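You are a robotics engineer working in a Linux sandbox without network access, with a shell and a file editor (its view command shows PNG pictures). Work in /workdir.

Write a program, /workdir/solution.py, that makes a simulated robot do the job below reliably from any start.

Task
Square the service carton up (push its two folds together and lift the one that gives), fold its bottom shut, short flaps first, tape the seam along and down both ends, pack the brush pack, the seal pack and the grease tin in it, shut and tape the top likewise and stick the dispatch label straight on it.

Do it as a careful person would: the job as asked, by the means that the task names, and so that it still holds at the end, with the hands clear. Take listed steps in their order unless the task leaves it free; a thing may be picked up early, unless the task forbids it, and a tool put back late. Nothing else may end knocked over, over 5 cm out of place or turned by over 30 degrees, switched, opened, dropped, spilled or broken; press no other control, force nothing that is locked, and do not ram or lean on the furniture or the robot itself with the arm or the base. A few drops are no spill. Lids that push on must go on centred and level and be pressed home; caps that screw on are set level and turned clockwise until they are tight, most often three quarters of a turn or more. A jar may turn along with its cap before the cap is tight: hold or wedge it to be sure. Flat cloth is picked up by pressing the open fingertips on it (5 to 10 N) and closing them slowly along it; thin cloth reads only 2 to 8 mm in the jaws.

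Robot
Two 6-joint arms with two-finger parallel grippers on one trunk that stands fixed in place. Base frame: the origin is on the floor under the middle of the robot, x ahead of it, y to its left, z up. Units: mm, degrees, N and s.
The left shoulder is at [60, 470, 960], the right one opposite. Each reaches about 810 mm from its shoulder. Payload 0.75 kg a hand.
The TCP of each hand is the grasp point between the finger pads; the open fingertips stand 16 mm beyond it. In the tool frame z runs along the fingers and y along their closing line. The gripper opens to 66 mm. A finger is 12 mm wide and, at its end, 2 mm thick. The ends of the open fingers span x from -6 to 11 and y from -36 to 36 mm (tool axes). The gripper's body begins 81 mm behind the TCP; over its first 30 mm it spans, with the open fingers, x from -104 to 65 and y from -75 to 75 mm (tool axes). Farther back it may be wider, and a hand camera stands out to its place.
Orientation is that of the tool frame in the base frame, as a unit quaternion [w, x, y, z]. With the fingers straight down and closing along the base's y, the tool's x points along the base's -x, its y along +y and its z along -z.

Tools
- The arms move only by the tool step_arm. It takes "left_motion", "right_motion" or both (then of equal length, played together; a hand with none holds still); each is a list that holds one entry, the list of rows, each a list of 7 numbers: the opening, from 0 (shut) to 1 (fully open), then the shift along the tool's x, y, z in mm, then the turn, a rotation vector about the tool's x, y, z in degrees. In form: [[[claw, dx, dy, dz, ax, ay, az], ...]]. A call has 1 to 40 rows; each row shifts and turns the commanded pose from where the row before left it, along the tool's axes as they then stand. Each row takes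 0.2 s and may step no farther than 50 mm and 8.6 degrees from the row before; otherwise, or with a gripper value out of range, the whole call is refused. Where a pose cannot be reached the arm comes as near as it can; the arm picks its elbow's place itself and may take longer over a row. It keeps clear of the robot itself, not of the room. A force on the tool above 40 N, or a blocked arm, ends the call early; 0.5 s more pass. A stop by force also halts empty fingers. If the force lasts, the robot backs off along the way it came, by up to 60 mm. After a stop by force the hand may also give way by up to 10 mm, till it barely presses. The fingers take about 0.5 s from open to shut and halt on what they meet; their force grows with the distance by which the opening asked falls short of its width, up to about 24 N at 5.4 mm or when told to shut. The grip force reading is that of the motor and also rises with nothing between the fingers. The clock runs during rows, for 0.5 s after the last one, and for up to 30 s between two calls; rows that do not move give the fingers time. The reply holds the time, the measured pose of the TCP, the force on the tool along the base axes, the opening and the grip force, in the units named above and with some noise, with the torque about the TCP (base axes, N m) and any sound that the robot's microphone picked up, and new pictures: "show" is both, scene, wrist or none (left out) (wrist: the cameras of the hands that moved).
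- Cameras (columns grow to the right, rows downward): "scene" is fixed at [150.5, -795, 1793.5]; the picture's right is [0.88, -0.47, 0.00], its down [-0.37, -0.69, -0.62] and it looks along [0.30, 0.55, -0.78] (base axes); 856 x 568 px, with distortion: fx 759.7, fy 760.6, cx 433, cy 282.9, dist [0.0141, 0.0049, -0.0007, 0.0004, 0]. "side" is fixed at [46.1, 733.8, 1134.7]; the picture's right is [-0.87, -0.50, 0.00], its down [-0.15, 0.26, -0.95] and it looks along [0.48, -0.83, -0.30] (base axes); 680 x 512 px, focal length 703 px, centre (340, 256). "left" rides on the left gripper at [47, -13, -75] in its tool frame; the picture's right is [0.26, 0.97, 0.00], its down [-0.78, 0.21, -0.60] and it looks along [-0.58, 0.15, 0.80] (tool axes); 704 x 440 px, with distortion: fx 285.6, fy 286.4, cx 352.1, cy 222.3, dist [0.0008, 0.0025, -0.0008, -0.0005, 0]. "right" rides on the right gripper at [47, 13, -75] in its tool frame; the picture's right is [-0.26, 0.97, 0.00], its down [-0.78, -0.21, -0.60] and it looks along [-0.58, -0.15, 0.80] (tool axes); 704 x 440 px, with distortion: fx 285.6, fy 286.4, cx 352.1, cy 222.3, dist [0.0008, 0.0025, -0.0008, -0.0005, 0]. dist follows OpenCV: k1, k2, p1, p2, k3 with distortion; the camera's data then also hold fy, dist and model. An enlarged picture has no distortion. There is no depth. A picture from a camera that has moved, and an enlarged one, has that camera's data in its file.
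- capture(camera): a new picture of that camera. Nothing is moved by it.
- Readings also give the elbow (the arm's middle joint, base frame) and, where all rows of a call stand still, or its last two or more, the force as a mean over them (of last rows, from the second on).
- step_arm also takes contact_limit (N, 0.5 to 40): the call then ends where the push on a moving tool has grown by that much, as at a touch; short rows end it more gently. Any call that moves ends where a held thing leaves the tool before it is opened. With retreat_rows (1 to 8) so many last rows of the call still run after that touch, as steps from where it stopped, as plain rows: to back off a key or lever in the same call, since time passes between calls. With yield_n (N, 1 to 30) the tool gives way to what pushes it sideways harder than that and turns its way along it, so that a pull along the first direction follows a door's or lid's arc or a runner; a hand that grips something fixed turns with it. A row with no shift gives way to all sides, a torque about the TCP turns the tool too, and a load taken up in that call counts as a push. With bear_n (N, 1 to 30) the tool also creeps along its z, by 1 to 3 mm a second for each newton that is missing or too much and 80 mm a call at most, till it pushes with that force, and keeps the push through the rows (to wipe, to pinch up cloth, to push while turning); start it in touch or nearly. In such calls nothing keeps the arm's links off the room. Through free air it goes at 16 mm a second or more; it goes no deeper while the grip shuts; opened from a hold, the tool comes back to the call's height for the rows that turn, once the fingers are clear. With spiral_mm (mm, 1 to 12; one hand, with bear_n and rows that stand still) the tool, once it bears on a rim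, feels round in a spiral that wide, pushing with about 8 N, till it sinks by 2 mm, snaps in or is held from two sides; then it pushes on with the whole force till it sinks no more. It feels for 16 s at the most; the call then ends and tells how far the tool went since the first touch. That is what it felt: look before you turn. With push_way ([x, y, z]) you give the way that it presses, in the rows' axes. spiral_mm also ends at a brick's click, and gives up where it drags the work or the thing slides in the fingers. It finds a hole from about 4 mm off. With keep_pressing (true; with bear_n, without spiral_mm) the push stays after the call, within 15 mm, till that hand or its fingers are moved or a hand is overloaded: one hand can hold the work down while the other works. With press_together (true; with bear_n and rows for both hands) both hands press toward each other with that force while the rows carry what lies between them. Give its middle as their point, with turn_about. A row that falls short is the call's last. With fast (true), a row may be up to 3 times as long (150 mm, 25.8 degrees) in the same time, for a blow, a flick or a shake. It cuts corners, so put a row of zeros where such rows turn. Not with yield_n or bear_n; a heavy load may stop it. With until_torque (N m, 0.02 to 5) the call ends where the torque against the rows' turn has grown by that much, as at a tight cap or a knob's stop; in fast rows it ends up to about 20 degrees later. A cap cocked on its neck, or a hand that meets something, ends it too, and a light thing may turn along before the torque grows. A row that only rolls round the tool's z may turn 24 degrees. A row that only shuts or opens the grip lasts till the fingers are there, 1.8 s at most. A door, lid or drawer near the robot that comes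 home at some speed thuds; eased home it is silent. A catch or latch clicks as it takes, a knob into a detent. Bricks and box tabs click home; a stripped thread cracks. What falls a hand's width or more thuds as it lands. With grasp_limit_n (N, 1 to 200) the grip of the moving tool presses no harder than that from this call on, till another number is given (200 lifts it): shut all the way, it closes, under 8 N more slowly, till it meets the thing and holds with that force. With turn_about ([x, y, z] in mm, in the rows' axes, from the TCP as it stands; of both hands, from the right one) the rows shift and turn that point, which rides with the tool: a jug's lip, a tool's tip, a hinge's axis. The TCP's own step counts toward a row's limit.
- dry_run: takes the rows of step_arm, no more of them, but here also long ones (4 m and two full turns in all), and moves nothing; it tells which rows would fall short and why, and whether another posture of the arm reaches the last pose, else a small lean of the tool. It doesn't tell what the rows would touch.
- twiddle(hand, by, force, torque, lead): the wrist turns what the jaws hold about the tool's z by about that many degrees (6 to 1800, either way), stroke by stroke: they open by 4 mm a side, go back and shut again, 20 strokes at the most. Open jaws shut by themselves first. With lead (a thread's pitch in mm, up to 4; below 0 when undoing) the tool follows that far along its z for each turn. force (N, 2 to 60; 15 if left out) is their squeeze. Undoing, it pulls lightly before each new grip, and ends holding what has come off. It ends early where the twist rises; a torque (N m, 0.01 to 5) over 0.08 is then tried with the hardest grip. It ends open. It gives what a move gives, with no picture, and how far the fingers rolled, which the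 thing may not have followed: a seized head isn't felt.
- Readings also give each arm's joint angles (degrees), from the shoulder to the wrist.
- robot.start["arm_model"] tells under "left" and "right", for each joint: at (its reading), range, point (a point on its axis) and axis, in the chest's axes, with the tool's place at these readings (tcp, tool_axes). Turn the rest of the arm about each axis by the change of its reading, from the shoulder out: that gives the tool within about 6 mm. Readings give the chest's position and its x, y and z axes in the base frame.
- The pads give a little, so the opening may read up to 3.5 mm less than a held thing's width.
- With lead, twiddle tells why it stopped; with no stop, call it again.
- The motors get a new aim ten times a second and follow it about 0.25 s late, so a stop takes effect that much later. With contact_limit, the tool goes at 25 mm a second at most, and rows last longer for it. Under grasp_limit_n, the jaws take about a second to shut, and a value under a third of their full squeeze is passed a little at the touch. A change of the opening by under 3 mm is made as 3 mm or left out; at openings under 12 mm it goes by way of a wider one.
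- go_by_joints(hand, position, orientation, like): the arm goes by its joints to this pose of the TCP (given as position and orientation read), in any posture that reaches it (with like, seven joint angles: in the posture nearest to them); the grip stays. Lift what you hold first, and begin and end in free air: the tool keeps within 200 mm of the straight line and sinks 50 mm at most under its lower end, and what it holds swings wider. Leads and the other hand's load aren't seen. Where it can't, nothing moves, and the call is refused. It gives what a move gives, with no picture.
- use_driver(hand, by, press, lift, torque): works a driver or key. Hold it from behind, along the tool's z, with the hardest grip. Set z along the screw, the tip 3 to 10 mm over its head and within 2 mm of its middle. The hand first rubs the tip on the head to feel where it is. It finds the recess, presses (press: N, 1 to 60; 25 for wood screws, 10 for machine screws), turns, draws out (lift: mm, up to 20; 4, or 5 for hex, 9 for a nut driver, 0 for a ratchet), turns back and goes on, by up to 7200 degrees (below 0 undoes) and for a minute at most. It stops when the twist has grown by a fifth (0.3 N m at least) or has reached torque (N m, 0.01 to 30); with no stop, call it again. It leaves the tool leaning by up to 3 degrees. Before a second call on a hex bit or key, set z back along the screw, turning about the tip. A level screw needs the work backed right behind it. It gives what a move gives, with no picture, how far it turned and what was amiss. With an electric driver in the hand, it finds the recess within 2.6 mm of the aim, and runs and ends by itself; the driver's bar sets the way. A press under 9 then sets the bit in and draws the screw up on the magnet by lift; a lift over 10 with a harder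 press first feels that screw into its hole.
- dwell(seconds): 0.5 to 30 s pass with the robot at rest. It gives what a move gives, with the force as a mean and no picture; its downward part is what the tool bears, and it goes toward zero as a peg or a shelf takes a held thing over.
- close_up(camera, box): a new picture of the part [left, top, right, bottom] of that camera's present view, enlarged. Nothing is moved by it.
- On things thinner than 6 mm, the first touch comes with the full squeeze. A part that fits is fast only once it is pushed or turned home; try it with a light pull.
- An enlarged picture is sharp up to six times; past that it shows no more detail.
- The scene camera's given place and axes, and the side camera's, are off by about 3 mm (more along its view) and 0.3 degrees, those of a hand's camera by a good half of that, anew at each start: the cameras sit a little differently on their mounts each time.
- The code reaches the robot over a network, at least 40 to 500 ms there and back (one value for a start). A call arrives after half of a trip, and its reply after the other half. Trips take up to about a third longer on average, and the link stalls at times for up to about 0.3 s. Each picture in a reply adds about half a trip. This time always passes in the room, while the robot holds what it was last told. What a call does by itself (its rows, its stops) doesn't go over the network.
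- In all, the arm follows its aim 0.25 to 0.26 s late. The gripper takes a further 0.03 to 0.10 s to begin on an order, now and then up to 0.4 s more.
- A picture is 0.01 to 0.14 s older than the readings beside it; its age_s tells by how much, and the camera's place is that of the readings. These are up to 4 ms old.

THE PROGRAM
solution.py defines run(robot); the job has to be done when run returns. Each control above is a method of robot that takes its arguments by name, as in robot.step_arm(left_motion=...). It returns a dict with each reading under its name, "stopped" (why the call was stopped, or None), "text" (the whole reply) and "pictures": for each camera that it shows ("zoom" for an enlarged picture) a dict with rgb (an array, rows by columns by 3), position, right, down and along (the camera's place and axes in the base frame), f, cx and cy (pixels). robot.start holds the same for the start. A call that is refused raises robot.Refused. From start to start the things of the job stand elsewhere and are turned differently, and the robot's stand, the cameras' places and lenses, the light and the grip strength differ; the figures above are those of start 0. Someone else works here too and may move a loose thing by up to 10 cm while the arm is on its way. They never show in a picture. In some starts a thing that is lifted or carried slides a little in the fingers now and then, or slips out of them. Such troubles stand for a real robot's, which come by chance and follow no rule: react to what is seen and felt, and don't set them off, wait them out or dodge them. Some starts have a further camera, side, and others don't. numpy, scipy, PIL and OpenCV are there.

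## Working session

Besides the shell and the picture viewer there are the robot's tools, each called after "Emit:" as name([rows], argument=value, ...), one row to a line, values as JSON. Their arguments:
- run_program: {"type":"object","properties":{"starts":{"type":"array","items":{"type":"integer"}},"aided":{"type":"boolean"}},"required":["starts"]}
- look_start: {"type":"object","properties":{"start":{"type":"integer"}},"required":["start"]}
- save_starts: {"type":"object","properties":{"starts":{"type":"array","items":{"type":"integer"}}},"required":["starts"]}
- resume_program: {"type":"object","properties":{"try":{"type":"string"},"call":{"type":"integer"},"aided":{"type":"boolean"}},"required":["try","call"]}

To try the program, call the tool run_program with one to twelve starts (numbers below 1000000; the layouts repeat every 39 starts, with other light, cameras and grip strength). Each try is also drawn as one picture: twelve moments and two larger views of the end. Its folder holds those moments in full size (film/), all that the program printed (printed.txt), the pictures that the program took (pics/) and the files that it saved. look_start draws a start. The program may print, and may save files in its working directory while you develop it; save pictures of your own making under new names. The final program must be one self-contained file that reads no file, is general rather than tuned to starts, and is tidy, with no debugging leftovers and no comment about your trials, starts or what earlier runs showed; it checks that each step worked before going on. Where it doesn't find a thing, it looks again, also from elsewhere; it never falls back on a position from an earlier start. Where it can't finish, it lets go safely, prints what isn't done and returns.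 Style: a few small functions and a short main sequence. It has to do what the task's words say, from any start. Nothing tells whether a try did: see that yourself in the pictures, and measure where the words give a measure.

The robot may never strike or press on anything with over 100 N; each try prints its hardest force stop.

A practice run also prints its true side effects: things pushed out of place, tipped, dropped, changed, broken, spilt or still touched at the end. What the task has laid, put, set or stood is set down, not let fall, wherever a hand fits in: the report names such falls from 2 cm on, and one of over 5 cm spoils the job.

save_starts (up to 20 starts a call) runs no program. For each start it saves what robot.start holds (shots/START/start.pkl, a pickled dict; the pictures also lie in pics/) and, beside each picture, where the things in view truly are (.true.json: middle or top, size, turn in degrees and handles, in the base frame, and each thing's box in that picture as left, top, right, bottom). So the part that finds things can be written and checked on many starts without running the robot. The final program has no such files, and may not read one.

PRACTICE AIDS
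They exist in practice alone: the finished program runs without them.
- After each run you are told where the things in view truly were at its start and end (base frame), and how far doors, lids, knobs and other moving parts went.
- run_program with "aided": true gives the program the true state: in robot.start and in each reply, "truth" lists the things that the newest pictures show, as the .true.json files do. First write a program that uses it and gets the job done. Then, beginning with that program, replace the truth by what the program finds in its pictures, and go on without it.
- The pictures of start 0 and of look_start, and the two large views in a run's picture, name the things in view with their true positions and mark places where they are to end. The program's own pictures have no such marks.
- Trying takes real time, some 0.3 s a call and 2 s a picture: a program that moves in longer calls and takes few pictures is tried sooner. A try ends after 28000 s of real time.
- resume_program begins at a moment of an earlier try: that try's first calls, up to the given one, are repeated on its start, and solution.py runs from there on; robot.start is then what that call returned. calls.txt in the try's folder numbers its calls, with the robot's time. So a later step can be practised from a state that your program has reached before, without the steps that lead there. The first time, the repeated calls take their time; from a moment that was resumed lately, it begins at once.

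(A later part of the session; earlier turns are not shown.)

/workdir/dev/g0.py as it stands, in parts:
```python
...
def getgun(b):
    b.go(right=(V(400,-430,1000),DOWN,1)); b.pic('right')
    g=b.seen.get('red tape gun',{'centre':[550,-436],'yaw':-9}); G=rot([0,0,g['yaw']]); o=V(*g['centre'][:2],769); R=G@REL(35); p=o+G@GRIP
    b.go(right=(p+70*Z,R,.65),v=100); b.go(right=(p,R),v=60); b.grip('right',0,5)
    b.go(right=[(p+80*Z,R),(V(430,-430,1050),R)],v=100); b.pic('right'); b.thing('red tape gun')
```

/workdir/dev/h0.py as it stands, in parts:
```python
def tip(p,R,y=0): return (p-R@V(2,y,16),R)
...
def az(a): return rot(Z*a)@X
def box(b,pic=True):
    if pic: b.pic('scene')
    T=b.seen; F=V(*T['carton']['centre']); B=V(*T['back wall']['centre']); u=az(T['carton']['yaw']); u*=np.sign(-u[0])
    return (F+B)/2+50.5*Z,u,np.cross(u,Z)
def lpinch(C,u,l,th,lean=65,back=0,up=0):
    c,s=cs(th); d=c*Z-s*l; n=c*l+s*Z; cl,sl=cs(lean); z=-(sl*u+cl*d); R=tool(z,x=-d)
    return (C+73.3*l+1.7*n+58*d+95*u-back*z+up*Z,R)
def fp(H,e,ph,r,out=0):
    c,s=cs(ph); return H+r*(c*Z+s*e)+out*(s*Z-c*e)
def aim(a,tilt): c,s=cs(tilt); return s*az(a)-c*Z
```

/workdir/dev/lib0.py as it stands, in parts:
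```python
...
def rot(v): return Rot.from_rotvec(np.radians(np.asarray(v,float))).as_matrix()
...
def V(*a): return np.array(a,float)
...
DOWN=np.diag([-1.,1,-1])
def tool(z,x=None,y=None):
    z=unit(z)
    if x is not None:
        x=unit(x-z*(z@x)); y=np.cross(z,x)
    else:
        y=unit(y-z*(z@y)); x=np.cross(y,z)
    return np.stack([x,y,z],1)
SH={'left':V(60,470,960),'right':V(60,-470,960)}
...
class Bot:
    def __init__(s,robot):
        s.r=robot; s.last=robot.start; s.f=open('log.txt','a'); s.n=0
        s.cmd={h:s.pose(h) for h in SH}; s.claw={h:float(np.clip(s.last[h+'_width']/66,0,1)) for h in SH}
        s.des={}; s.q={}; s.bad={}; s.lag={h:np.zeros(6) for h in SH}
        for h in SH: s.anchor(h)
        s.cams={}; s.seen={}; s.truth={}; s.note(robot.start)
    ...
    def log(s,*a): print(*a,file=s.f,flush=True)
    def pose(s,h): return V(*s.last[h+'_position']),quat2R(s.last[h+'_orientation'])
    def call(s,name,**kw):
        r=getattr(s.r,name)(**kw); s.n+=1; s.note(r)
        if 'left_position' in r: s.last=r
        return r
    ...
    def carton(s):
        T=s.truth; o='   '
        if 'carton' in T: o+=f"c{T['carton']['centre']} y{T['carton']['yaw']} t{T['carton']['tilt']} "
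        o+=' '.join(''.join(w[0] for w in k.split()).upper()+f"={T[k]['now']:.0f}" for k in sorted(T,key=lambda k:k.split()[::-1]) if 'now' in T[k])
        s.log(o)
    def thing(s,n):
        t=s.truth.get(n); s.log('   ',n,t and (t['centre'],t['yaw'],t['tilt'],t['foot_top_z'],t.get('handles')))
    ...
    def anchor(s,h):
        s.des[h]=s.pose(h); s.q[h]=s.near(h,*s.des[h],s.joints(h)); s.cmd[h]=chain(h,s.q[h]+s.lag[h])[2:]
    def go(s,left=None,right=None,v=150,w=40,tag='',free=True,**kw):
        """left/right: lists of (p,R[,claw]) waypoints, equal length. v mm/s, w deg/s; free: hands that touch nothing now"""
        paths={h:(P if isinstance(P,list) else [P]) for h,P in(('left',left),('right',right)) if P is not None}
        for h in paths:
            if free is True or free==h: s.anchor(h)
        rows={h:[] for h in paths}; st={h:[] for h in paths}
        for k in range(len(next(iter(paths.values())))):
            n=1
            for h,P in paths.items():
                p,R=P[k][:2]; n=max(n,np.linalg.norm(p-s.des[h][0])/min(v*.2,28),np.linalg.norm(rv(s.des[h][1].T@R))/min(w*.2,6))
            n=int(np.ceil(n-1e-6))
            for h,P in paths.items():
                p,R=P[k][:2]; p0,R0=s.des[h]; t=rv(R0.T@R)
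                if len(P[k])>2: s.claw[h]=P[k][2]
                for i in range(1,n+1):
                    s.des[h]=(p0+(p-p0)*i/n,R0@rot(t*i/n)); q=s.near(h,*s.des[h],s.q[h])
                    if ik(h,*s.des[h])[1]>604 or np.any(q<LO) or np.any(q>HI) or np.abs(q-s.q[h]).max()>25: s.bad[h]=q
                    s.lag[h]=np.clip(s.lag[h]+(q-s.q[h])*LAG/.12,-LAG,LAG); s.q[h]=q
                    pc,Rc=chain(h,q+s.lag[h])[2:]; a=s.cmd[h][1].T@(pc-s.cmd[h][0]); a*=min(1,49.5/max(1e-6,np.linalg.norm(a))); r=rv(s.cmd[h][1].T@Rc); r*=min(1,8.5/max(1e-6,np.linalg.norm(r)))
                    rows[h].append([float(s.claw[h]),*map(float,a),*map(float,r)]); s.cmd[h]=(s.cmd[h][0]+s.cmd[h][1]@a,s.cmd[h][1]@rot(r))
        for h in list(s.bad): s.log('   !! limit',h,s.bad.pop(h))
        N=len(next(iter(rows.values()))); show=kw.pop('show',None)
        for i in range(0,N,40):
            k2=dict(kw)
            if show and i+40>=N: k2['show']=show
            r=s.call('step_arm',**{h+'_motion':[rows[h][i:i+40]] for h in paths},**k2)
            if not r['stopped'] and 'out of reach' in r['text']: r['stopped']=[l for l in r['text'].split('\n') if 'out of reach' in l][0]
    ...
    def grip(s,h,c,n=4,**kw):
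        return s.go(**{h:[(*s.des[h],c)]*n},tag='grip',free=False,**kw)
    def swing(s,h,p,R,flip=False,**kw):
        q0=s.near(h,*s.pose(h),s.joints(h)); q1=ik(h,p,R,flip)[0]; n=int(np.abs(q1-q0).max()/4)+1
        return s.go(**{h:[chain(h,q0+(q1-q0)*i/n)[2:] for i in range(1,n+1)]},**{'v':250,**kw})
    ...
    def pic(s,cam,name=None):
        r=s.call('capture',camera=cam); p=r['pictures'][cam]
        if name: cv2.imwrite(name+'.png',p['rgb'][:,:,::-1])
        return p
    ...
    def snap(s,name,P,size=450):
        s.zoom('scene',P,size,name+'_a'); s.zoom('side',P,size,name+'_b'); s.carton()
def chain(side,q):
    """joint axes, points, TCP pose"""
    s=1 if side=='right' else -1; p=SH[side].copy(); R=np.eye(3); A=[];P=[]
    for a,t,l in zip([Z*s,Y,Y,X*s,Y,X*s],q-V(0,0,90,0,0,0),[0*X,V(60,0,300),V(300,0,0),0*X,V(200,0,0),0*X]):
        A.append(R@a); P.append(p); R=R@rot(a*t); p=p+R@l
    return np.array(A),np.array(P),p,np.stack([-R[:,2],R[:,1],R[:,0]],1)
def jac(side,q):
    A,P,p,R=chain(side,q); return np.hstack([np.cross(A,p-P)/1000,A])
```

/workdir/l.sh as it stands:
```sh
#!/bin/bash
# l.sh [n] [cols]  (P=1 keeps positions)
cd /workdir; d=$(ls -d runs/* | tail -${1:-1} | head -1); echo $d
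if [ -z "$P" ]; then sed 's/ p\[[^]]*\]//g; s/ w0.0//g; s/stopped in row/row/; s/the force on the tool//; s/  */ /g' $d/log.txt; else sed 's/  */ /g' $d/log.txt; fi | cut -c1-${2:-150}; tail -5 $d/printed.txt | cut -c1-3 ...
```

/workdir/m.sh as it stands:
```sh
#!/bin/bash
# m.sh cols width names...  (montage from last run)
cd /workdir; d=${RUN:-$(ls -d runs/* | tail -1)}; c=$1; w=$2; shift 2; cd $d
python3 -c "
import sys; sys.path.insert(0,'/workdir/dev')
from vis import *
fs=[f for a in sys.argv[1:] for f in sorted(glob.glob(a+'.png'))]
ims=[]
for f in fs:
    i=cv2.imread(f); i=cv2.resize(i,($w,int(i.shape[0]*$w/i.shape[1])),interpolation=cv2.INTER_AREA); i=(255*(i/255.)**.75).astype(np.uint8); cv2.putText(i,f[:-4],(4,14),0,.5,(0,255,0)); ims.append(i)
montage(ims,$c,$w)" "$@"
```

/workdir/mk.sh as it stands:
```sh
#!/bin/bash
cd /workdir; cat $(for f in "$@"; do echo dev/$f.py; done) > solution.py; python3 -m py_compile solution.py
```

```bash
cd /workdir
python3 - <<'E'
s=open('/workdir/dev/lib0.py').read()
s=s.replace("LAG=V(","KP=V(150,250,300,79,70,10.4)\nLAG=V(")
s=s.replace("s.des={}; s.q={};","s.push={h:np.zeros(3) for h in SH}; s.des={}; s.q={};")
s=s.replace("s.cmd[h]=chain(h,s.q[h]+s.lag[h])[2:]\n","s.cmd[h]=s.aimed(h)\n    def aimed(s,h): return chain(h,s.q[h]+s.lag[h]+np.degrees(jac(h,s.q[h])[:,:3]@s.push[h]/KP))[2:]\n")
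s=s.replace("if len(P[k])>2: s.claw[h]=P[k][2]\n","if len(P[k])>2 and P[k][2] is not None: s.claw[h]=P[k][2]\n                F0=s.push[h]; F1=P[k][3] if len(P[k])>3 else 0*Z\n")
s=s.replace("pc,Rc=chain(h,q+s.lag[h])[2:];","s.push[h]=F0+(F1-F0)*i/n; pc,Rc=s.aimed(h);")
s=s.replace("p,R=P[k][:2]; n=max(n,","p,R=P[k][:2]; n=max(n,np.linalg.norm((P[k][3] if len(P[k])>3 else 0)-s.push[h])/4,")
s=s.replace("return s.go(**{h:[(*s.des[h],c)]*n}","return s.go(**{h:[(*s.des[h],c,s.push[h])]*n}")
open('/workdir/dev/lib0.py','w').write(s)
E
cat > dev/e13.py <<'E'
def run(robot):
    b=Bot(robot); b.claw['right']=0; b.claw['left']=0; C,u,l=box(b); b.log(C,u)
    R=tool(-Z,x=u)
    def P(ph,off=0,F=0):
        return (*tip(fp(C-73.3*l-20*u,l,ph,np.interp(ph,[0,60,90],[60,62,55]),np.interp(ph,[0,45,70],[12,7,3]))+off*(Z-.3*l),R),0,-F*Z)
    b.go(right=P(0,70),v=120,w=60); b.go(right=P(0,0),v=80); b.carton()
    b.go(right=[P(p,0,p/9) for p in np.linspace(0,90,12)],v=40); b.carton()
    b.grip('left',.4,3); p,R0=b.pose('left'); b.go(left=(p+50*u+20*Z,R0)); b.carton()
    C,u,l=box(b); RL=tool(aim(-60,45),x=-Z); sg=np.sign(RL[:,1]@l)
    L=lambda ph,off=0,F=0:(fp(C+73.3*l+10*u,-l,ph,50,4)+off*(Z+.5*l)-RL@V(2,sg*34,16),RL,1,F*(fp(0*Z,-l,ph,0,-1)))
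    b.go(right=P(90,0,10),free=False)
    b.go(left=[(p+50*u+100*Z,R0,1),L(15,60)],v=100); b.go(left=L(15,0),v=60); b.carton()
    b.snap('b',C,300)
    for a0,a1 in((15,50),(50,90)): b.go(left=[L(p,0,p/9) for p in np.linspace(a0,a1,5)],v=40,free=False,tag=f'L{a1}'); b.carton()
    b.go(left=L(90,0,20),free=False); b.carton()
    b.go(right=P(90,100),free=False); b.snap('c',C,300)
    getgun(b)
E
sed -i 's/C-73.3\*l-20\*u/C-73.3*l-70*u/' dev/e13.py
./mk.sh lib0 h0 g0 e13
```

```text
(no output)
```

Emit:
resume_program(try="037_start1", call=165, aided=true)

```text
start 1: the program ran to its end; ended at 739 s after 27 calls; force stops 0; side effects: sk carton right is still touched; sk carton right bottom is still touched; sk carton front bottom is still touched; sk gun is still touched; picture: runs/041_start1/film.png
truly, at the start (base frame, mm): service carton middle [435.0, -66.0, 742.0], turned -100.0 degrees; brush pack middle [335.0, 120.0, 755.0], turned 16.0 degrees; service carton inside top [391.0, -59.0, 818.0], turned -100.0 degrees; seal pack middle [433.0, 399.0, 753.0], turned -142.0 degrees; grease tin middle [553.0, 334.0, 757.0], turned 23.0 degrees; dispatch label middle [525.0, 218.0, 815.0], turned -91.0 degrees; label feeder middle [551.0, 217.0, 777.0], turned -91.0 degrees; service carton front bottom flap middle [348.0, -51.0, 742.0], turned to 0.0 degrees (shut 90.0, open 0.0); service carton back bottom flap middle [322.0, -199.0, 751.0], turned to 0.0 degrees (shut 90.0, open 0.0); service carton left bottom flap middle [358.0, -17.0, 748.0], turned to 0.0 degrees (shut 90.0, open 0.0); service carton back wall middle [410.0, -214.0, 751.0], turned to 178.0 degrees (shut 90.0, open 0.0); service carton left wall middle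 [441.0, -32.0, 748.0], turned to 2.0 degrees (shut 90.0, open 0.0); service carton right bottom flap middle [320.0, -234.0, 744.0], turned to -0.0 degrees (shut 90.0, open 0.0); service carton right wall middle [404.0, -249.0, 744.0], turned to 2.0 degrees (shut 90.0, open 0.0); service carton front top flap middle [523.0, -81.0, 742.0], turned to 0.0 degrees (shut 90.0, open 0.0); service carton left top flap middle [525.0, -46.0, 748.0], turned to 0.0 degrees (shut 90.0, open 0.0)
truly, at the end (base frame, mm): service carton middle [328.0, 41.0, 866.0], turned -136.0 degrees; brush pack middle [335.0, 120.0, 755.0], turned 16.0 degrees; service carton inside top [381.0, -14.0, 911.0], turned -136.0 degrees; seal pack middle [433.0, 399.0, 753.0], turned -142.0 degrees; grease tin middle [553.0, 334.0, 757.0], turned 23.0 degrees; dispatch label middle [525.0, 218.0, 815.0], turned -91.0 degrees; service carton right bottom flap middle [325.0, -69.0, 895.0], turned to 117.5 degrees (shut 90.0, open 0.0); service carton right wall middle [300.0, -93.0, 866.0], turned to 89.3 degrees (shut 90.0, open 0.0); red tape gun middle [464.0, -422.0, 1042.0], turned -10.0 degrees; service carton back wall middle [434.0, -71.0, 866.0], turned to 90.7 degrees (shut 90.0, open 0.0); service carton back bottom flap middle [429.0, -66.0, 955.0], turned to 9.4 degrees (shut 90.0, open 0.0); service carton front bottom flap middle [355.0, 14.0, 917.0], turned to 89.2 degrees (shut 90.0, open 0.0); service carton right top flap middle [301.0, -93.0, 781.0], turned to 0.0 degrees (shut 90.0, open 0.0); service carton back top flap middle [434.0, -71.0, 778.0], turned to -0.2 degrees (shut 90.0, open 0.0); service carton left bottom flap middle [434.0, 37.0, 913.0], turned to 89.6 degrees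 (shut 90.0, open 0.0); service carton front top flap middle [333.0, 37.0, 777.0], turned to 8.8 degrees (shut 90.0, open 0.0)
truly, parts that move: service carton front bottom flap turns from 90 (shut) to 0 (open) degrees: 0 at the start, 0 to 89.2 on the way, 89.2 at the end; service carton back bottom flap turns from 90 (shut) to 0 (open) degrees: 0 at the start, -0.5 to 24.6 on the way, 9.4 at the end; service carton left bottom flap turns from 90 (shut) to 0 (open) degrees: 0 at the start, 0 to 89.6 on the way, 89.6 at the end; service carton back wall turns from 90 (shut) to 0 (open) degrees: 178 at the start, 90.7 to 178 on the way, 90.7 at the end; service carton left wall turns from 90 (shut) to 0 (open) degrees: 2 at the start, 2 to 89.2 on the way, 89.2 at the end; service carton right bottom flap turns from 90 (shut) to 0 (open) degrees: -0 at the start, -0 to 117.5 on the way, 117.5 at the end; service carton right wall turns from 90 (shut) to 0 (open) degrees: 2 at the start, 2 to 89.3 on the way, 89.3 at the end; service carton front top flap turns from 90 (shut) to 0 (open) degrees: 0 at the start, 0 to 10 on the way, 8.8 at the end
```

```bash
cd /workdir; ./l.sh 1 200; ./m.sh 2 500 'b_*' 'c_*'
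```

```text
runs/041_start1
[ 389.5 -168.5 918. ] [-1. 0.3 0. ]
#2 t701 R e[ 1.6 2.8 -4.4] r1.1 F[2.9 1.6 0.5]
#3 t702 R e[ 1. -1.4 1.3] r0.9 F[1.7 0.4 4.7]
 c[416.0, -96.0, 869.0] y163.0 t91 BBF=-0 FBF=41 LBF=89 RBF=91 BTF=4 FTF=1 RTF=0 BW=93 LW=87 RW=87
#4 t708 R e[ 3.6 -9.8 -2.6] r1.2 F[ 3.1 -6.8 14.1]
 c[412.0, -61.0, 866.0] y-179.0 t90 BBF=25 FBF=46 LBF=89 RBF=90 BTF=-5 LTF=-0 RTF=0 BW=93 LW=87 RW=87
#5 grip t709 L e[ 2.6 2.2 -4.1] r1.3 F[-1.7 12.2 0.2] w26.8
#6 t710 L e[ -1.1 -1.3 -13.4] r1.4 F[ 1.5 -15. -2.2] w26.6
 c[385.0, -42.0, 866.0] y-161.0 t90 BBF=10 FBF=23 LBF=88 RBF=88 BTF=-0 LTF=-0 RTF=0 BW=92 LW=88 RW=88
#8 t712 R e[ -3.7 -1.4 -15.5] r2.0 F[-10.9 -9.9 -2.3]
 !! limit left [ 88.3 64. 11.3 -73.8 96.4 28. ]
#9 t716 L e[1.5 1.6 2.5] r0.9 F[ 4.4 -9.1 0.3] w65.5
#10 t717 L e[-1.7 -1. 4.7] r0.5 F[-4.6 8.5 -1. ] w65.5
 c[356.0, 18.0, 866.0] y-136.0 t90 BBF=10 FBF=24 LBF=88 RBF=88 BTF=-0 FTF=1 RTF=0 BW=92 LW=88 RW=88
 c[356.0, 18.0, 866.0] y-136.0 t90 BBF=10 FBF=24 LBF=88 RBF=88 BTF=-0 LTF=-0 RTF=0 BW=92 LW=88 RW=88
#15 L50 t720 L e[-1. -0.2 1.7] r0.8 F[-3.6 10.3 1.8] w66.1
 c[354.0, 18.0, 866.0] y-136.0 t90 BBF=10 FBF=30 LBF=88 RBF=85 BTF=-0 LTF=-0 RTF=0 BW=92 LW=88 RW=88
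#16 L90 t722 L e[ 0.4 3.5 -8. ] r2.0 F[ 3.3 -2.4 9.2] w65.9
 c[340.0, 29.0, 865.0] y-137.0 t87 BBF=10 FBF=72 LBF=89 RBF=97 BTF=-0 FTF=10 RTF=0 BW=92 LW=88 RW=88
#17 t724 L e[ -4.5 8.8 -30.9] r4.6 F[ 0.8 -1.4 7.5] w66.1
 c[329.0, 40.0, 866.0] y-136.0 t90 BBF=9 FBF=86 LBF=90 RBF=114 BTF=-0 FTF=8 RTF=0 BW=91 LW=89 RW=89
 !! limit right [ 37.5 51.8 11.3 0. 116.9 54.5]
#18 t725 R e[-2.6 -2.6 -2.5] r0.4 F[-5.2 -3. -1. ]
 c[329.0, 40.0, 866.0] y-136.0 t90 BBF=9 FBF=88 LBF=90 RBF=116 BTF=-0 FTF=8 RTF=0 BW=91 LW=89 RW=89
 !! limit right [ 35.6 36.1 41.8 0.3 102.3 51. ]
#21 t728 R e[-0.1 0.2 0.3] r0.6 F[7.3 1.4 1.4] w66.1
 !! limit right [ 7. 17.1 123.3 -58.3 10.7 71.1]
#23 t731 R e[-1.7 2.5 -0.9] r1.0 F[0.7 0.5 1.8] w43.0
#24 t733 R e[ 1.7 -0.2 0.9] r0.7 F[-4.8 -0.5 3.5] w43.0
#25 grip t735 R e[3.1 0.8 1.1] r1.3 F[-5.4 1.6 3.6] w22.0
#26 t738 R e[-4.4 -0.9 -6.2] r1.6 F[ 1. -0.4 -8.8] w22.0
 red tape gun ([464.0, -422.0, 1042.0], -10.0, 6, [997.0, 1087.0], [[369.0, -423.0, 1051.0]])
```

View /tmp/m.png

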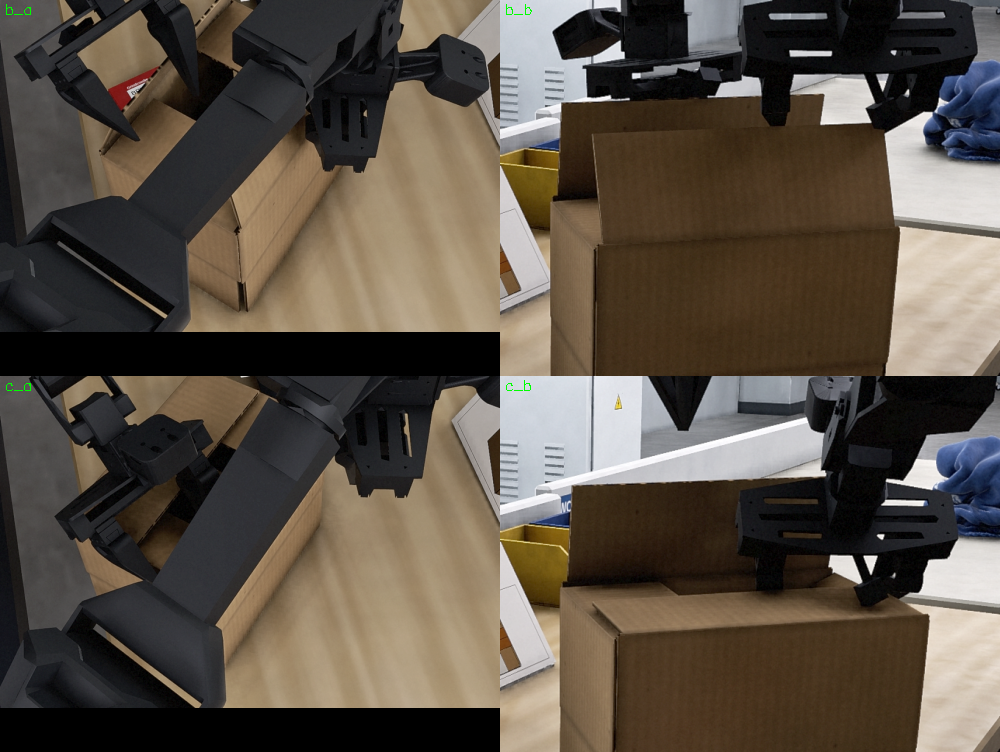

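```bash
cd /workdir
cat > dev/e13.py <<'E'
def run(robot):
    b=Bot(robot); b.claw['right']=0; b.claw['left']=0; C,u,l=box(b); b.log(C,u)
    def P(ph,off=0,F=0):
        R=rot(np.cross(Z,l)*np.interp(ph,[0,45,80],[20,15,0]))@tool(-Z,x=u)
        return (*tip(fp(C-73.3*l+15*u,l,ph,np.interp(ph,[0,45,90],[62,62,55]),np.interp(ph,[0,45,70],[22,8,3]))+off*(Z-.3*l),R),0,-F*Z)
    b.go(right=P(0,70),v=120,w=60); b.go(right=P(0,0),v=80); b.carton()
    for a0,a1 in((0,30),(30,60),(60,92)): b.go(right=[P(p,0,min(6,p/6)) for p in np.linspace(a0,a1,5)],v=40,free=a0==0,tag=f'R{a1}'); b.carton()
    b.call('dwell',seconds=5)
    b.go(right=[P(70,3),P(50,10),P(50,90)],v=80,free=False); b.go(right=(V(400,-400,1100),DOWN)); b.carton()
    C1=V(400,-150,C[2]); u1=az(165); l1=np.cross(u1,Z)
    b.go(left=[(*lpinch(C1,u1,l1,p,up=-2),0,-Z*(p-45)/6) for p in np.linspace(45,75,4)],v=30); b.carton(); b.call('dwell',seconds=5)
    b.go(left=[lpinch(C1,u1,l1,p,up=0) for p in np.linspace(70,42,4)],v=30,free=False); b.carton()
    b.grip('left',.3,3); p,R0=b.pose('left'); b.go(left=(p+50*u+20*Z,R0)); b.carton()
    C,u,l=box(b); a=np.degrees(np.arctan2(-u[1],-u[0])); RL=tool(aim(a-20,48),x=-Z)
    L=lambda z,s,F=0:(*tip(C+50*u+s*l+z*Z,RL),1,-F*Z)
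    b.go(left=[(p+50*u+100*Z,R0,1),L(100,6)],v=100); b.go(left=L(60,6),v=60); b.carton()
    b.snap('b',C,300)
    b.go(left=[L(35,3,4),L(4,0,14)],v=40); b.carton()
    b.go(left=L(4,0,20),free=False); b.carton()
    b.snap('c',C,300)
    getgun(b)
E
./mk.sh lib0 h0 g0 e13
```

```text
(no output)
```

Emit:
resume_program(try="037_start1", call=165, aided=true)

```text
start 1: the program ran to its end; ended at 754 s after 32 calls; force stops 0; side effects: sk carton back bottom is still touched; sk gun is still touched; sk carton front bottom is still touched; picture: runs/042_start1/film.png
truly, at the start (base frame, mm): service carton middle [435.0, -66.0, 742.0], turned -100.0 degrees; brush pack middle [335.0, 120.0, 755.0], turned 16.0 degrees; service carton inside top [391.0, -59.0, 818.0], turned -100.0 degrees; seal pack middle [433.0, 399.0, 753.0], turned -142.0 degrees; grease tin middle [553.0, 334.0, 757.0], turned 23.0 degrees; dispatch label middle [525.0, 218.0, 815.0], turned -91.0 degrees; label feeder middle [551.0, 217.0, 777.0], turned -91.0 degrees; service carton front bottom flap middle [348.0, -51.0, 742.0], turned to 0.0 degrees (shut 90.0, open 0.0); service carton back bottom flap middle [322.0, -199.0, 751.0], turned to 0.0 degrees (shut 90.0, open 0.0); service carton left bottom flap middle [358.0, -17.0, 748.0], turned to 0.0 degrees (shut 90.0, open 0.0); service carton back wall middle [410.0, -214.0, 751.0], turned to 178.0 degrees (shut 90.0, open 0.0); service carton left wall middle [441.0, -32.0, 748.0], turned to 2.0 degrees (shut 90.0, open 0.0); service carton right bottom flap middle [320.0, -234.0, 744.0], turned to -0.0 degrees (shut 90.0, open 0.0); service carton right wall middle [404.0, -249.0, 744.0],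 turned to 2.0 degrees (shut 90.0, open 0.0); service carton front top flap middle [523.0, -81.0, 742.0], turned to 0.0 degrees (shut 90.0, open 0.0); service carton left top flap middle [525.0, -46.0, 748.0], turned to 0.0 degrees (shut 90.0, open 0.0)
truly, at the end (base frame, mm): service carton middle [428.0, -59.0, 866.0], turned 162.0 degrees; brush pack middle [335.0, 120.0, 755.0], turned 16.0 degrees; service carton inside top [405.0, -132.0, 911.0], turned 162.0 degrees; seal pack middle [433.0, 399.0, 753.0], turned -142.0 degrees; grease tin middle [553.0, 334.0, 757.0], turned 23.0 degrees; dispatch label middle [525.0, 218.0, 815.0], turned -91.0 degrees; service carton right bottom flap middle [332.0, -110.0, 914.0], turned to 89.2 degrees (shut 90.0, open 0.0); red tape gun middle [462.0, -423.0, 1042.0], turned -10.0 degrees; service carton back bottom flap middle [387.0, -174.0, 939.0], turned to 55.6 degrees (shut 90.0, open 0.0); service carton right wall middle [296.0, -97.0, 866.0], turned to 88.4 degrees (shut 90.0, open 0.0); service carton back wall middle [377.0, -204.0, 866.0], turned to 91.6 degrees (shut 90.0, open 0.0); service carton front bottom flap middle [417.0, -95.0, 921.0], turned to 84.3 degrees (shut 90.0, open 0.0); service carton left bottom flap middle [473.0, -153.0, 914.0], turned to 89.5 degrees (shut 90.0, open 0.0); service carton right top flap middle [296.0, -97.0, 781.0], turned to 0.0 degrees (shut 90.0, open 0.0); service carton back top flap middle [377.0, -205.0, 778.0], turned to -1.4 degrees (shut 90.0, open 0.0); service carton left wall middle [509.0, -166.0, 866.0], turned to 88.4 degrees (shut 90.0, open 0.0)
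truly, parts that move: service carton front bottom flap turns from 90 (shut) to 0 (open) degrees: 0 at the start, 0 to 84.3 on the way, 84.3 at the end; service carton back bottom flap turns from 90 (shut) to 0 (open) degrees: 0 at the start, -0.5 to 90.3 on the way, 55.6 at the end; service carton left bottom flap turns from 90 (shut) to 0 (open) degrees: 0 at the start, 0 to 90 on the way, 89.5 at the end; service carton back wall turns from 90 (shut) to 0 (open) degrees: 178 at the start, 91.6 to 178 on the way, 91.6 at the end; service carton left wall turns from 90 (shut) to 0 (open) degrees: 2 at the start, 2 to 88.4 on the way, 88.4 at the end; service carton right bottom flap turns from 90 (shut) to 0 (open) degrees: -0 at the start, -0 to 90.7 on the way, 89.2 at the end; service carton right wall turns from 90 (shut) to 0 (open) degrees: 2 at the start, 2 to 88.4 on the way, 88.4 at the end; service carton front top flap turns from 90 (shut) to 0 (open) degrees: 0 at the start, 0 to 4 on the way, 4 at the end
```

```bash
cd /workdir; ./l.sh 1 200; ./m.sh 2 500 'b_*' 'c_*'
```

```text
runs/042_start1
[ 389.5 -168.5 918. ] [-1. 0.3 0. ]
#2 t701 R e[ 1.7 2. -3.1] r1.1 F[7.4 5.9 2.6]
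#3 t703 R e[0.5 0.4 1. ] r0.4 F[1.3 0.8 2.7]
 c[416.0, -96.0, 869.0] y163.0 t91 BBF=-0 FBF=41 LBF=89 RBF=91 BTF=4 FTF=1 RTF=0 BW=93 LW=87 RW=87
#4 R30 t705 R e[ 1.9 -2.7 -1.8] r1.0 F[-5.7 -9.9 2.3]
 c[418.0, -93.0, 866.0] y164.0 t90 BBF=22 FBF=42 LBF=89 RBF=91 BTF=2 FTF=1 RTF=0 BW=93 LW=87 RW=87
#5 R60 t708 R e[ 1.6 -3.6 -1.9] r0.7 F[5.8 4.4 6.4]
 c[419.0, -92.0, 866.0] y164.0 t90 BBF=55 FBF=42 LBF=89 RBF=91 BTF=1 FTF=1 RTF=0 BW=93 LW=87 RW=87
#6 R92 t710 R e[ 1.3 -0.4 -0.9] r0.4 F[ 2.8 2.9 10.2]
 c[418.0, -94.0, 866.0] y164.0 t90 BBF=90 FBF=42 LBF=90 RBF=90 BTF=2 FTF=0 RTF=0 BW=92 LW=88 RW=88
#8 t718 R e[ 1.7 -0.6 -1.4] r0.5 F[-0.9 -0.1 -4.4]
#9 t720 R e[-1.8 0.4 -0.2] r0.9 F[ 4.3 0.7 -0.2]
 c[418.0, -95.0, 866.0] y164.0 t90 BBF=52 FBF=42 LBF=88 RBF=89 BTF=2 FTF=0 RTF=0 BW=92 LW=88 RW=88
 !! limit left [ 84.7 79.2 11.3 -83.7 93.9 14.6]
#10 t722 L e[-0.6 5.1 9.8] r10.8 F[-0.4 9.2 6.6] w2.5 STOP left hand out of reach, approached as far as the arm can: row 5 (row 5: joint 2 at its end (1 is at the should
 c[419.0, -93.0, 867.0] y163.0 t90 BBF=52 FBF=62 LBF=89 RBF=88 BTF=0 FTF=2 RTF=0 BW=92 LW=88 RW=88
 !! limit left [ 84.4 74. 17.1 -79.8 92.1 24.2]
#12 t729 L e[-1.4 2. -2.5] r1.1 F[ 0.3 -15.7 0.9] w2.5
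 c[418.0, -90.0, 866.0] y164.0 t90 BBF=52 FBF=41 LBF=88 RBF=88 BTF=1 FTF=0 RTF=0 BW=92 LW=88 RW=88
#13 grip t732 L e[-1.3 2. -2.1] r1.3 F[-1.2 5.9 -0.8] w19.4
#14 t732 L e[ -1.3 1.7 -11.2] r0.8 F[ 0.5 -14.8 -1.4] w19.4
 c[418.0, -91.0, 866.0] y164.0 t90 BBF=52 FBF=35 LBF=88 RBF=88 BTF=1 FTF=0 RTF=0 BW=92 LW=88 RW=88
#16 t736 L e[1.9 0.9 7.5] r0.5 F[-4.5 13.1 -3.4] w65.9
#17 t737 L e[-2.7 -1.2 0.6] r0.7 F[ 1. -5.6 5.2] w65.7
 c[418.0, -90.0, 866.0] y164.0 t90 BBF=52 FBF=37 LBF=88 RBF=88 BTF=1 FTF=1 RTF=0 BW=92 LW=88 RW=88
 c[418.0, -90.0, 866.0] y164.0 t90 BBF=52 FBF=37 LBF=88 RBF=88 BTF=1 FTF=1 RTF=0 BW=92 LW=88 RW=88
#22 t740 L e[-2. -0.5 2.4] r0.8 F[ 0.8 -6.3 18.9] w66.1
 c[428.0, -61.0, 866.0] y162.0 t90 BBF=56 FBF=84 LBF=89 RBF=89 BTF=0 FTF=2 RTF=0 BW=92 LW=88 RW=88
#23 t741 L e[-2. -0.9 1.4] r1.1 F[ 2. -8.4 23.1] w66.1
 c[428.0, -61.0, 866.0] y162.0 t90 BBF=56 FBF=84 LBF=90 RBF=89 BTF=-0 FTF=3 RTF=0 BW=92 LW=88 RW=88
 c[428.0, -61.0, 866.0] y162.0 t90 BBF=56 FBF=84 LBF=90 RBF=89 BTF=-0 FTF=3 RTF=0 BW=92 LW=88 RW=88
#26 t743 R e[-0.8 0.7 -3.3] r1.2 F[1.1 0.8 2.3] w65.5
 !! limit right [ 7. 17.1 123.3 -58.3 10.7 71.1]
#28 t746 R e[-1.3 1.5 0.5] r0.7 F[1.1 0.3 1.2] w42.7
#29 t748 R e[1.7 0.1 0.7] r0.4 F[-5.1 -0.1 4.2] w42.7
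#30 grip t750 R e[3.2 1.3 0.6] r0.8 F[-3.3 1.1 3.7] w22.0
#31 t753 R e[-5.7 -2.2 -6.9] r1.2 F[ 0.9 -0.8 -8.9] w22.0
 red tape gun ([462.0, -423.0, 1042.0], -10.0, 5, [999.0, 1085.0], [[367.0, -424.0, 1050.0]])
```

View /tmp/m.png

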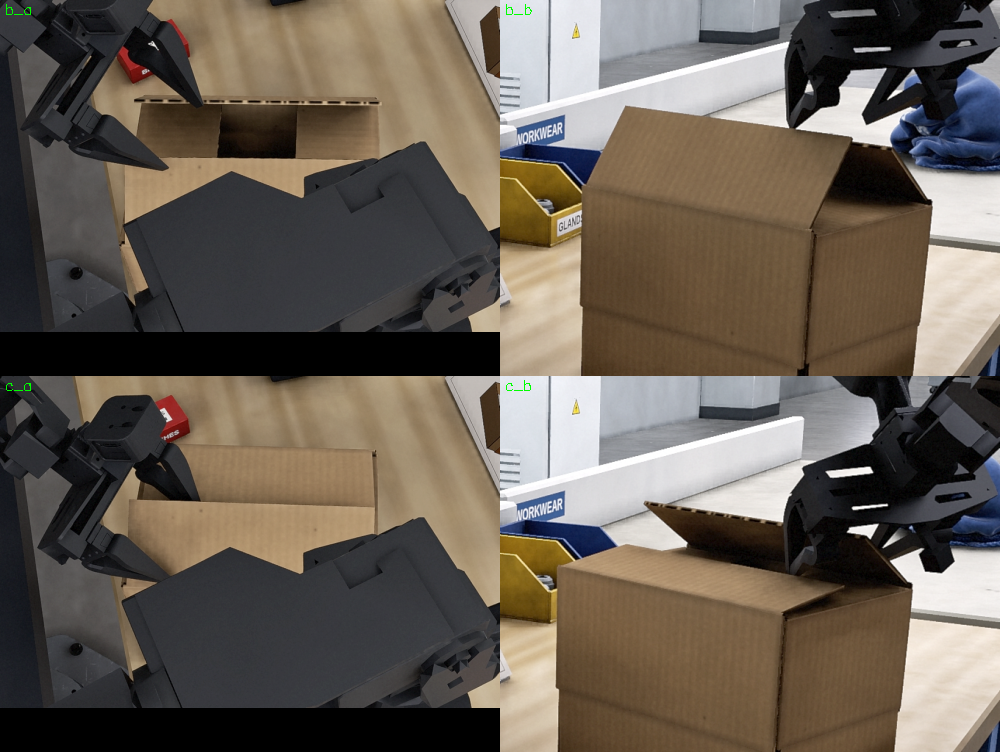

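```bash
cd /workdir
cat > dev/e13.py <<'E'
def run(robot):
    b=Bot(robot); b.claw['right']=0; b.claw['left']=0; C,u,l=box(b); b.log(C,u)
    def P(ph,off=0,F=0):
        R=rot(np.cross(Z,l)*np.interp(ph,[0,45,90],[20,10,-15]))@tool(-Z,x=u)
        return (*tip(fp(C-73.3*l+5*u,l,ph,np.interp(ph,[0,45,90],[62,62,55]),np.interp(ph,[0,45,70],[22,8,3]))+off*(Z-.3*l),R),0,-F*Z)
    b.go(right=P(0,70),v=120,w=60); b.go(right=P(0,0),v=80); b.carton()
    b.go(right=[P(p,0,min(12,p/7)) for p in np.linspace(0,91,12)],v=40); b.carton()
    b.grip('left',.4,3); p,R0=b.pose('left'); b.go(left=(p+50*u+20*Z,R0)); b.carton()
    C,u,l=box(b); a=np.degrees(np.arctan2(-u[1],-u[0])); RL=tool(aim(a-25,48),x=-Z); sg=np.sign(RL[:,1]@l)
    L=lambda ph,off=0,F=0:(fp(C+73.3*l+40*u,-l,ph,50,4)+off*(Z+.5*l)-RL@V(2,sg*34,16),RL,1,F*(fp(0*Z,-l,ph,0,-1)))
    b.go(left=[(p+50*u+100*Z,R0,1),L(15,60)],v=100); b.go(left=L(15,0),v=60); b.carton()
    b.snap('b',C,300)
    for a0,a1 in((15,50),(50,90)): b.go(left=[L(p,0,p/12) for p in np.linspace(a0,a1,5)],v=40,free=a0==15,tag=f'L{a1}'); b.carton()
    b.go(left=L(90,0,18),free=False); b.carton()
    b.go(right=P(90,100),free=False); b.snap('c',C,300)
    getgun(b)
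E
./mk.sh lib0 h0 g0 e13
```

```text
(no output)
```

Emit:
resume_program(try="037_start1", call=165, aided=true)

```text
start 1: the program ran to its end; ended at 738 s after 26 calls; force stops 0; side effects: sk carton back bottom is still touched; sk carton front bottom is still touched; sk gun is still touched; picture: runs/043_start1/film.png
truly, at the start (base frame, mm): service carton middle [435.0, -66.0, 742.0], turned -100.0 degrees; brush pack middle [335.0, 120.0, 755.0], turned 16.0 degrees; service carton inside top [391.0, -59.0, 818.0], turned -100.0 degrees; seal pack middle [433.0, 399.0, 753.0], turned -142.0 degrees; grease tin middle [553.0, 334.0, 757.0], turned 23.0 degrees; dispatch label middle [525.0, 218.0, 815.0], turned -91.0 degrees; label feeder middle [551.0, 217.0, 777.0], turned -91.0 degrees; service carton front bottom flap middle [348.0, -51.0, 742.0], turned to 0.0 degrees (shut 90.0, open 0.0); service carton back bottom flap middle [322.0, -199.0, 751.0], turned to 0.0 degrees (shut 90.0, open 0.0); service carton left bottom flap middle [358.0, -17.0, 748.0], turned to 0.0 degrees (shut 90.0, open 0.0); service carton back wall middle [410.0, -214.0, 751.0], turned to 178.0 degrees (shut 90.0, open 0.0); service carton left wall middle [441.0, -32.0, 748.0], turned to 2.0 degrees (shut 90.0, open 0.0); service carton right bottom flap middle [320.0, -234.0, 744.0], turned to -0.0 degrees (shut 90.0, open 0.0); service carton right wall middle [404.0, -249.0, 744.0], turned to 2.0 degrees (shut 90.0, open 0.0); service carton front top flap middle [523.0, -81.0, 742.0], turned to 0.0 degrees (shut 90.0, open 0.0); service carton left top flap middle [525.0, -46.0, 748.0], turned to 0.0 degrees (shut 90.0, open 0.0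)
truly, at the end (base frame, mm): service carton middle [416.0, -95.0, 866.0], turned 165.0 degrees; brush pack middle [335.0, 120.0, 755.0], turned 16.0 degrees; service carton inside top [396.0, -169.0, 911.0], turned 165.0 degrees; seal pack middle [433.0, 399.0, 753.0], turned -142.0 degrees; grease tin middle [553.0, 334.0, 757.0], turned 23.0 degrees; dispatch label middle [525.0, 218.0, 815.0], turned -91.0 degrees; service carton right bottom flap middle [322.0, -150.0, 913.0], turned to 90.0 degrees (shut 90.0, open 0.0); red tape gun middle [463.0, -421.0, 1045.0], turned -9.0 degrees; service carton back bottom flap middle [381.0, -205.0, 917.0], turned to 90.3 degrees (shut 90.0, open 0.0); service carton right wall middle [285.0, -139.0, 866.0], turned to 87.9 degrees (shut 90.0, open 0.0); service carton front bottom flap middle [406.0, -132.0, 917.0], turned to 90.3 degrees (shut 90.0, open 0.0); service carton back wall middle [371.0, -242.0, 866.0], turned to 92.1 degrees (shut 90.0, open 0.0); service carton left bottom flap middle [465.0, -187.0, 913.0], turned to 90.0 degrees (shut 90.0, open 0.0); service carton right top flap middle [285.0, -139.0, 781.0], turned to 0.0 degrees (shut 90.0, open 0.0); service carton back top flap middle [371.0, -240.0, 778.0], turned to 3.7 degrees (shut 90.0, open 0.0); service carton front top flap middle [416.0, -95.0, 778.0], turned to -0.6 degrees (shut 90.0, open 0.0)
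truly, parts that move: service carton front bottom flap turns from 90 (shut) to 0 (open) degrees: 0 at the start, 0 to 90.3 on the way, 90.3 at the end; service carton back bottom flap turns from 90 (shut) to 0 (open) degrees: 0 at the start, -0.5 to 90.3 on the way, 90.3 at the end; service carton left bottom flap turns from 90 (shut) to 0 (open) degrees: 0 at the start, 0 to 90 on the way, 90 at the end; service carton back wall turns from 90 (shut) to 0 (open) degrees: 178 at the start, 91.7 to 178 on the way, 92.1 at the end; service carton left wall turns from 90 (shut) to 0 (open) degrees: 2 at the start, 2 to 88.3 on the way, 87.9 at the end; service carton right bottom flap turns from 90 (shut) to 0 (open) degrees: -0 at the start, -0 to 90.7 on the way, 90 at the end; service carton right wall turns from 90 (shut) to 0 (open) degrees: 2 at the start, 2 to 88.3 on the way, 87.9 at the end; service carton front top flap turns from 90 (shut) to 0 (open) degrees: 0 at the start, -0.6 to 1 on the way, -0.6 at the end
```

```bash
cd /workdir; ./l.sh 1 200; ./m.sh 2 500 'b_*' 'c_*'; tail -1 runs/043*/calls.txt
```

```text
runs/043_start1
[ 389.5 -168.5 918. ] [-1. 0.3 0. ]
#2 t701 R e[ 2.7 2.6 -3.3] r1.0 F[7.1 5.3 2. ]
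#3 t703 R e[-0.3 0.1 0.8] r0.4 F[1.4 0.8 2.7]
 c[416.0, -96.0, 869.0] y163.0 t91 BBF=-0 FBF=41 LBF=89 RBF=91 BTF=4 FTF=1 RTF=0 BW=93 LW=87 RW=87
#4 t708 R e[-1.3 -2.6 -2.6] r0.8 F[7.2 6.1 8.5]
 c[418.0, -93.0, 866.0] y164.0 t90 BBF=90 FBF=42 LBF=90 RBF=90 BTF=2 FTF=0 RTF=0 BW=92 LW=88 RW=88
#5 grip t710 L e[ 4.1 1.8 -2.1] r0.8 F[-0.1 8.7 -1.2] w26.8
#6 t711 L e[ -2.3 -1.8 -14.9] r2.9 F[ 1.7 -15.7 -2.3] w26.6
 c[416.0, -93.0, 866.0] y165.0 t90 BBF=90 FBF=22 LBF=90 RBF=90 BTF=2 FTF=-0 RTF=0 BW=92 LW=88 RW=88
#8 t715 L e[1. 2.2 0.7] r0.3 F[ 4.2 -11.9 1.2] w65.5
#9 t717 L e[-1.7 -0.7 9. ] r1.1 F[-3.7 11.6 0.1] w65.7
 c[415.0, -93.0, 866.0] y165.0 t90 BBF=90 FBF=23 LBF=90 RBF=90 BTF=3 FTF=-0 RTF=0 BW=92 LW=88 RW=88
 c[415.0, -93.0, 866.0] y165.0 t90 BBF=90 FBF=23 LBF=90 RBF=90 BTF=3 FTF=-0 RTF=0 BW=92 LW=88 RW=88
#14 L50 t719 L e[ 2.2 1.9 -2.4] r0.7 F[-3.1 18.9 2.3] w66.1
 c[416.0, -94.0, 866.0] y165.0 t90 BBF=90 FBF=56 LBF=90 RBF=90 BTF=3 FTF=-0 RTF=0 BW=92 LW=88 RW=88
#15 L90 t722 L e[-0.2 0.1 -0.1] r0.9 F[-0.5 2.2 12.4] w65.5
 c[416.0, -95.0, 866.0] y165.0 t90 BBF=90 FBF=90 LBF=90 RBF=90 BTF=3 FTF=-0 RTF=0 BW=92 LW=88 RW=88
#16 t723 L e[ 0.2 0. -0.2] r1.0 F[ 2.9 -7.8 23.9] w65.5
 c[416.0, -95.0, 866.0] y165.0 t90 BBF=90 FBF=90 LBF=90 RBF=90 BTF=3 FTF=-0 RTF=0 BW=92 LW=88 RW=88
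#17 t724 R e[ 1.6 -2.2 -1.1] r0.7 F[-0.7 -1.4 -3.8]
 c[416.0, -95.0, 866.0] y165.0 t90 BBF=90 FBF=90 LBF=90 RBF=90 BTF=4 FTF=-1 RTF=0 BW=92 LW=88 RW=88
#20 t727 R e[-2.5 0.9 -2.3] r1.0 F[ 1.1 -0.2 2.5] w66.1
 !! limit right [ 7. 17.1 123.3 -58.3 10.7 71.1]
#22 t730 R e[0.9 1.8 1. ] r0.8 F[1. 0.5 2.3] w43.0
#23 t732 R e[ 2.1 -0.1 0.7] r0.8 F[-3.4 -0.1 3.7] w43.0
#24 grip t733 R e[ 2.4 -0.9 -0.5] r1.0 F[-6.4 0.4 4.2] w22.0
#25 t738 R e[-4.7 -0.7 -4.8] r0.9 F[ 1.1 -0.3 -9.1] w22.0
 red tape gun ([463.0, -421.0, 1045.0], -9.0, 5, [1002.0, 1088.0], [[368.0, -424.0, 1052.0]])
191 737.6 s capture
```

View /tmp/m.png

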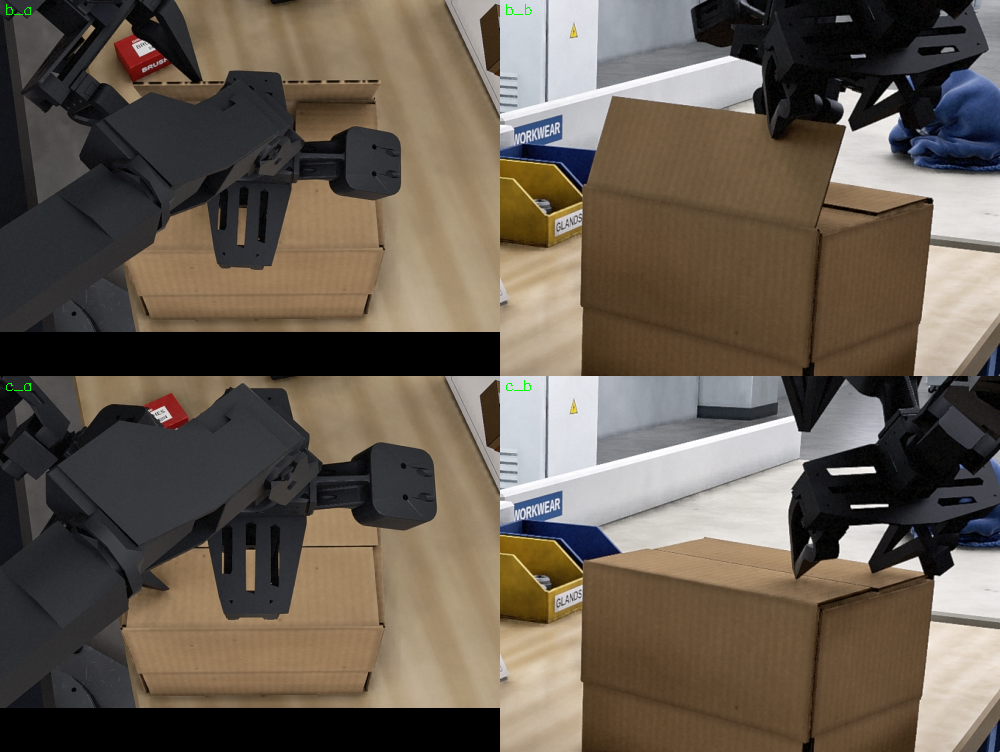

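```bash
cd /workdir
cat > dev/t1.py <<'E'
def run(robot):
    b=Bot(robot); b.claw['right']=0; C,u,l=box(b); A=np.degrees(np.arctan2(u[1],u[0]))-90
    G=lambda s,z,g=0,F=0*Z:(*gun(C+s*u+(z+10)*Z,A,g),0,F)
    b.swing('right',*gun(V(500,-380,980),A,0),v=120); b.go(right=G(-145,40),v=100); b.go(right=G(-145,-45),v=60); b.pic('right','r0'); b.thing('red tape gun'); b.snap('a',C-120*u,300)
    b.go(right=G(-123,-45,0,3*u),v=25); b.go(right=G(-118,-45,0,5*u),v=25,free=False); b.pic('right','r1'); b.snap('b',C-120*u,200)
    b.go(right=[G(-118,-5,0,5*u),G(-115,8,0,4*u-3*Z),G(-105,13,0,-6*Z),G(-50,13,0,-8*Z)],v=30,free=False); b.pic('right','r2'); b.snap('c',C-120*u,200)
E
./mk.sh lib0 h0 g0 t1
```

```text
(no output)
```

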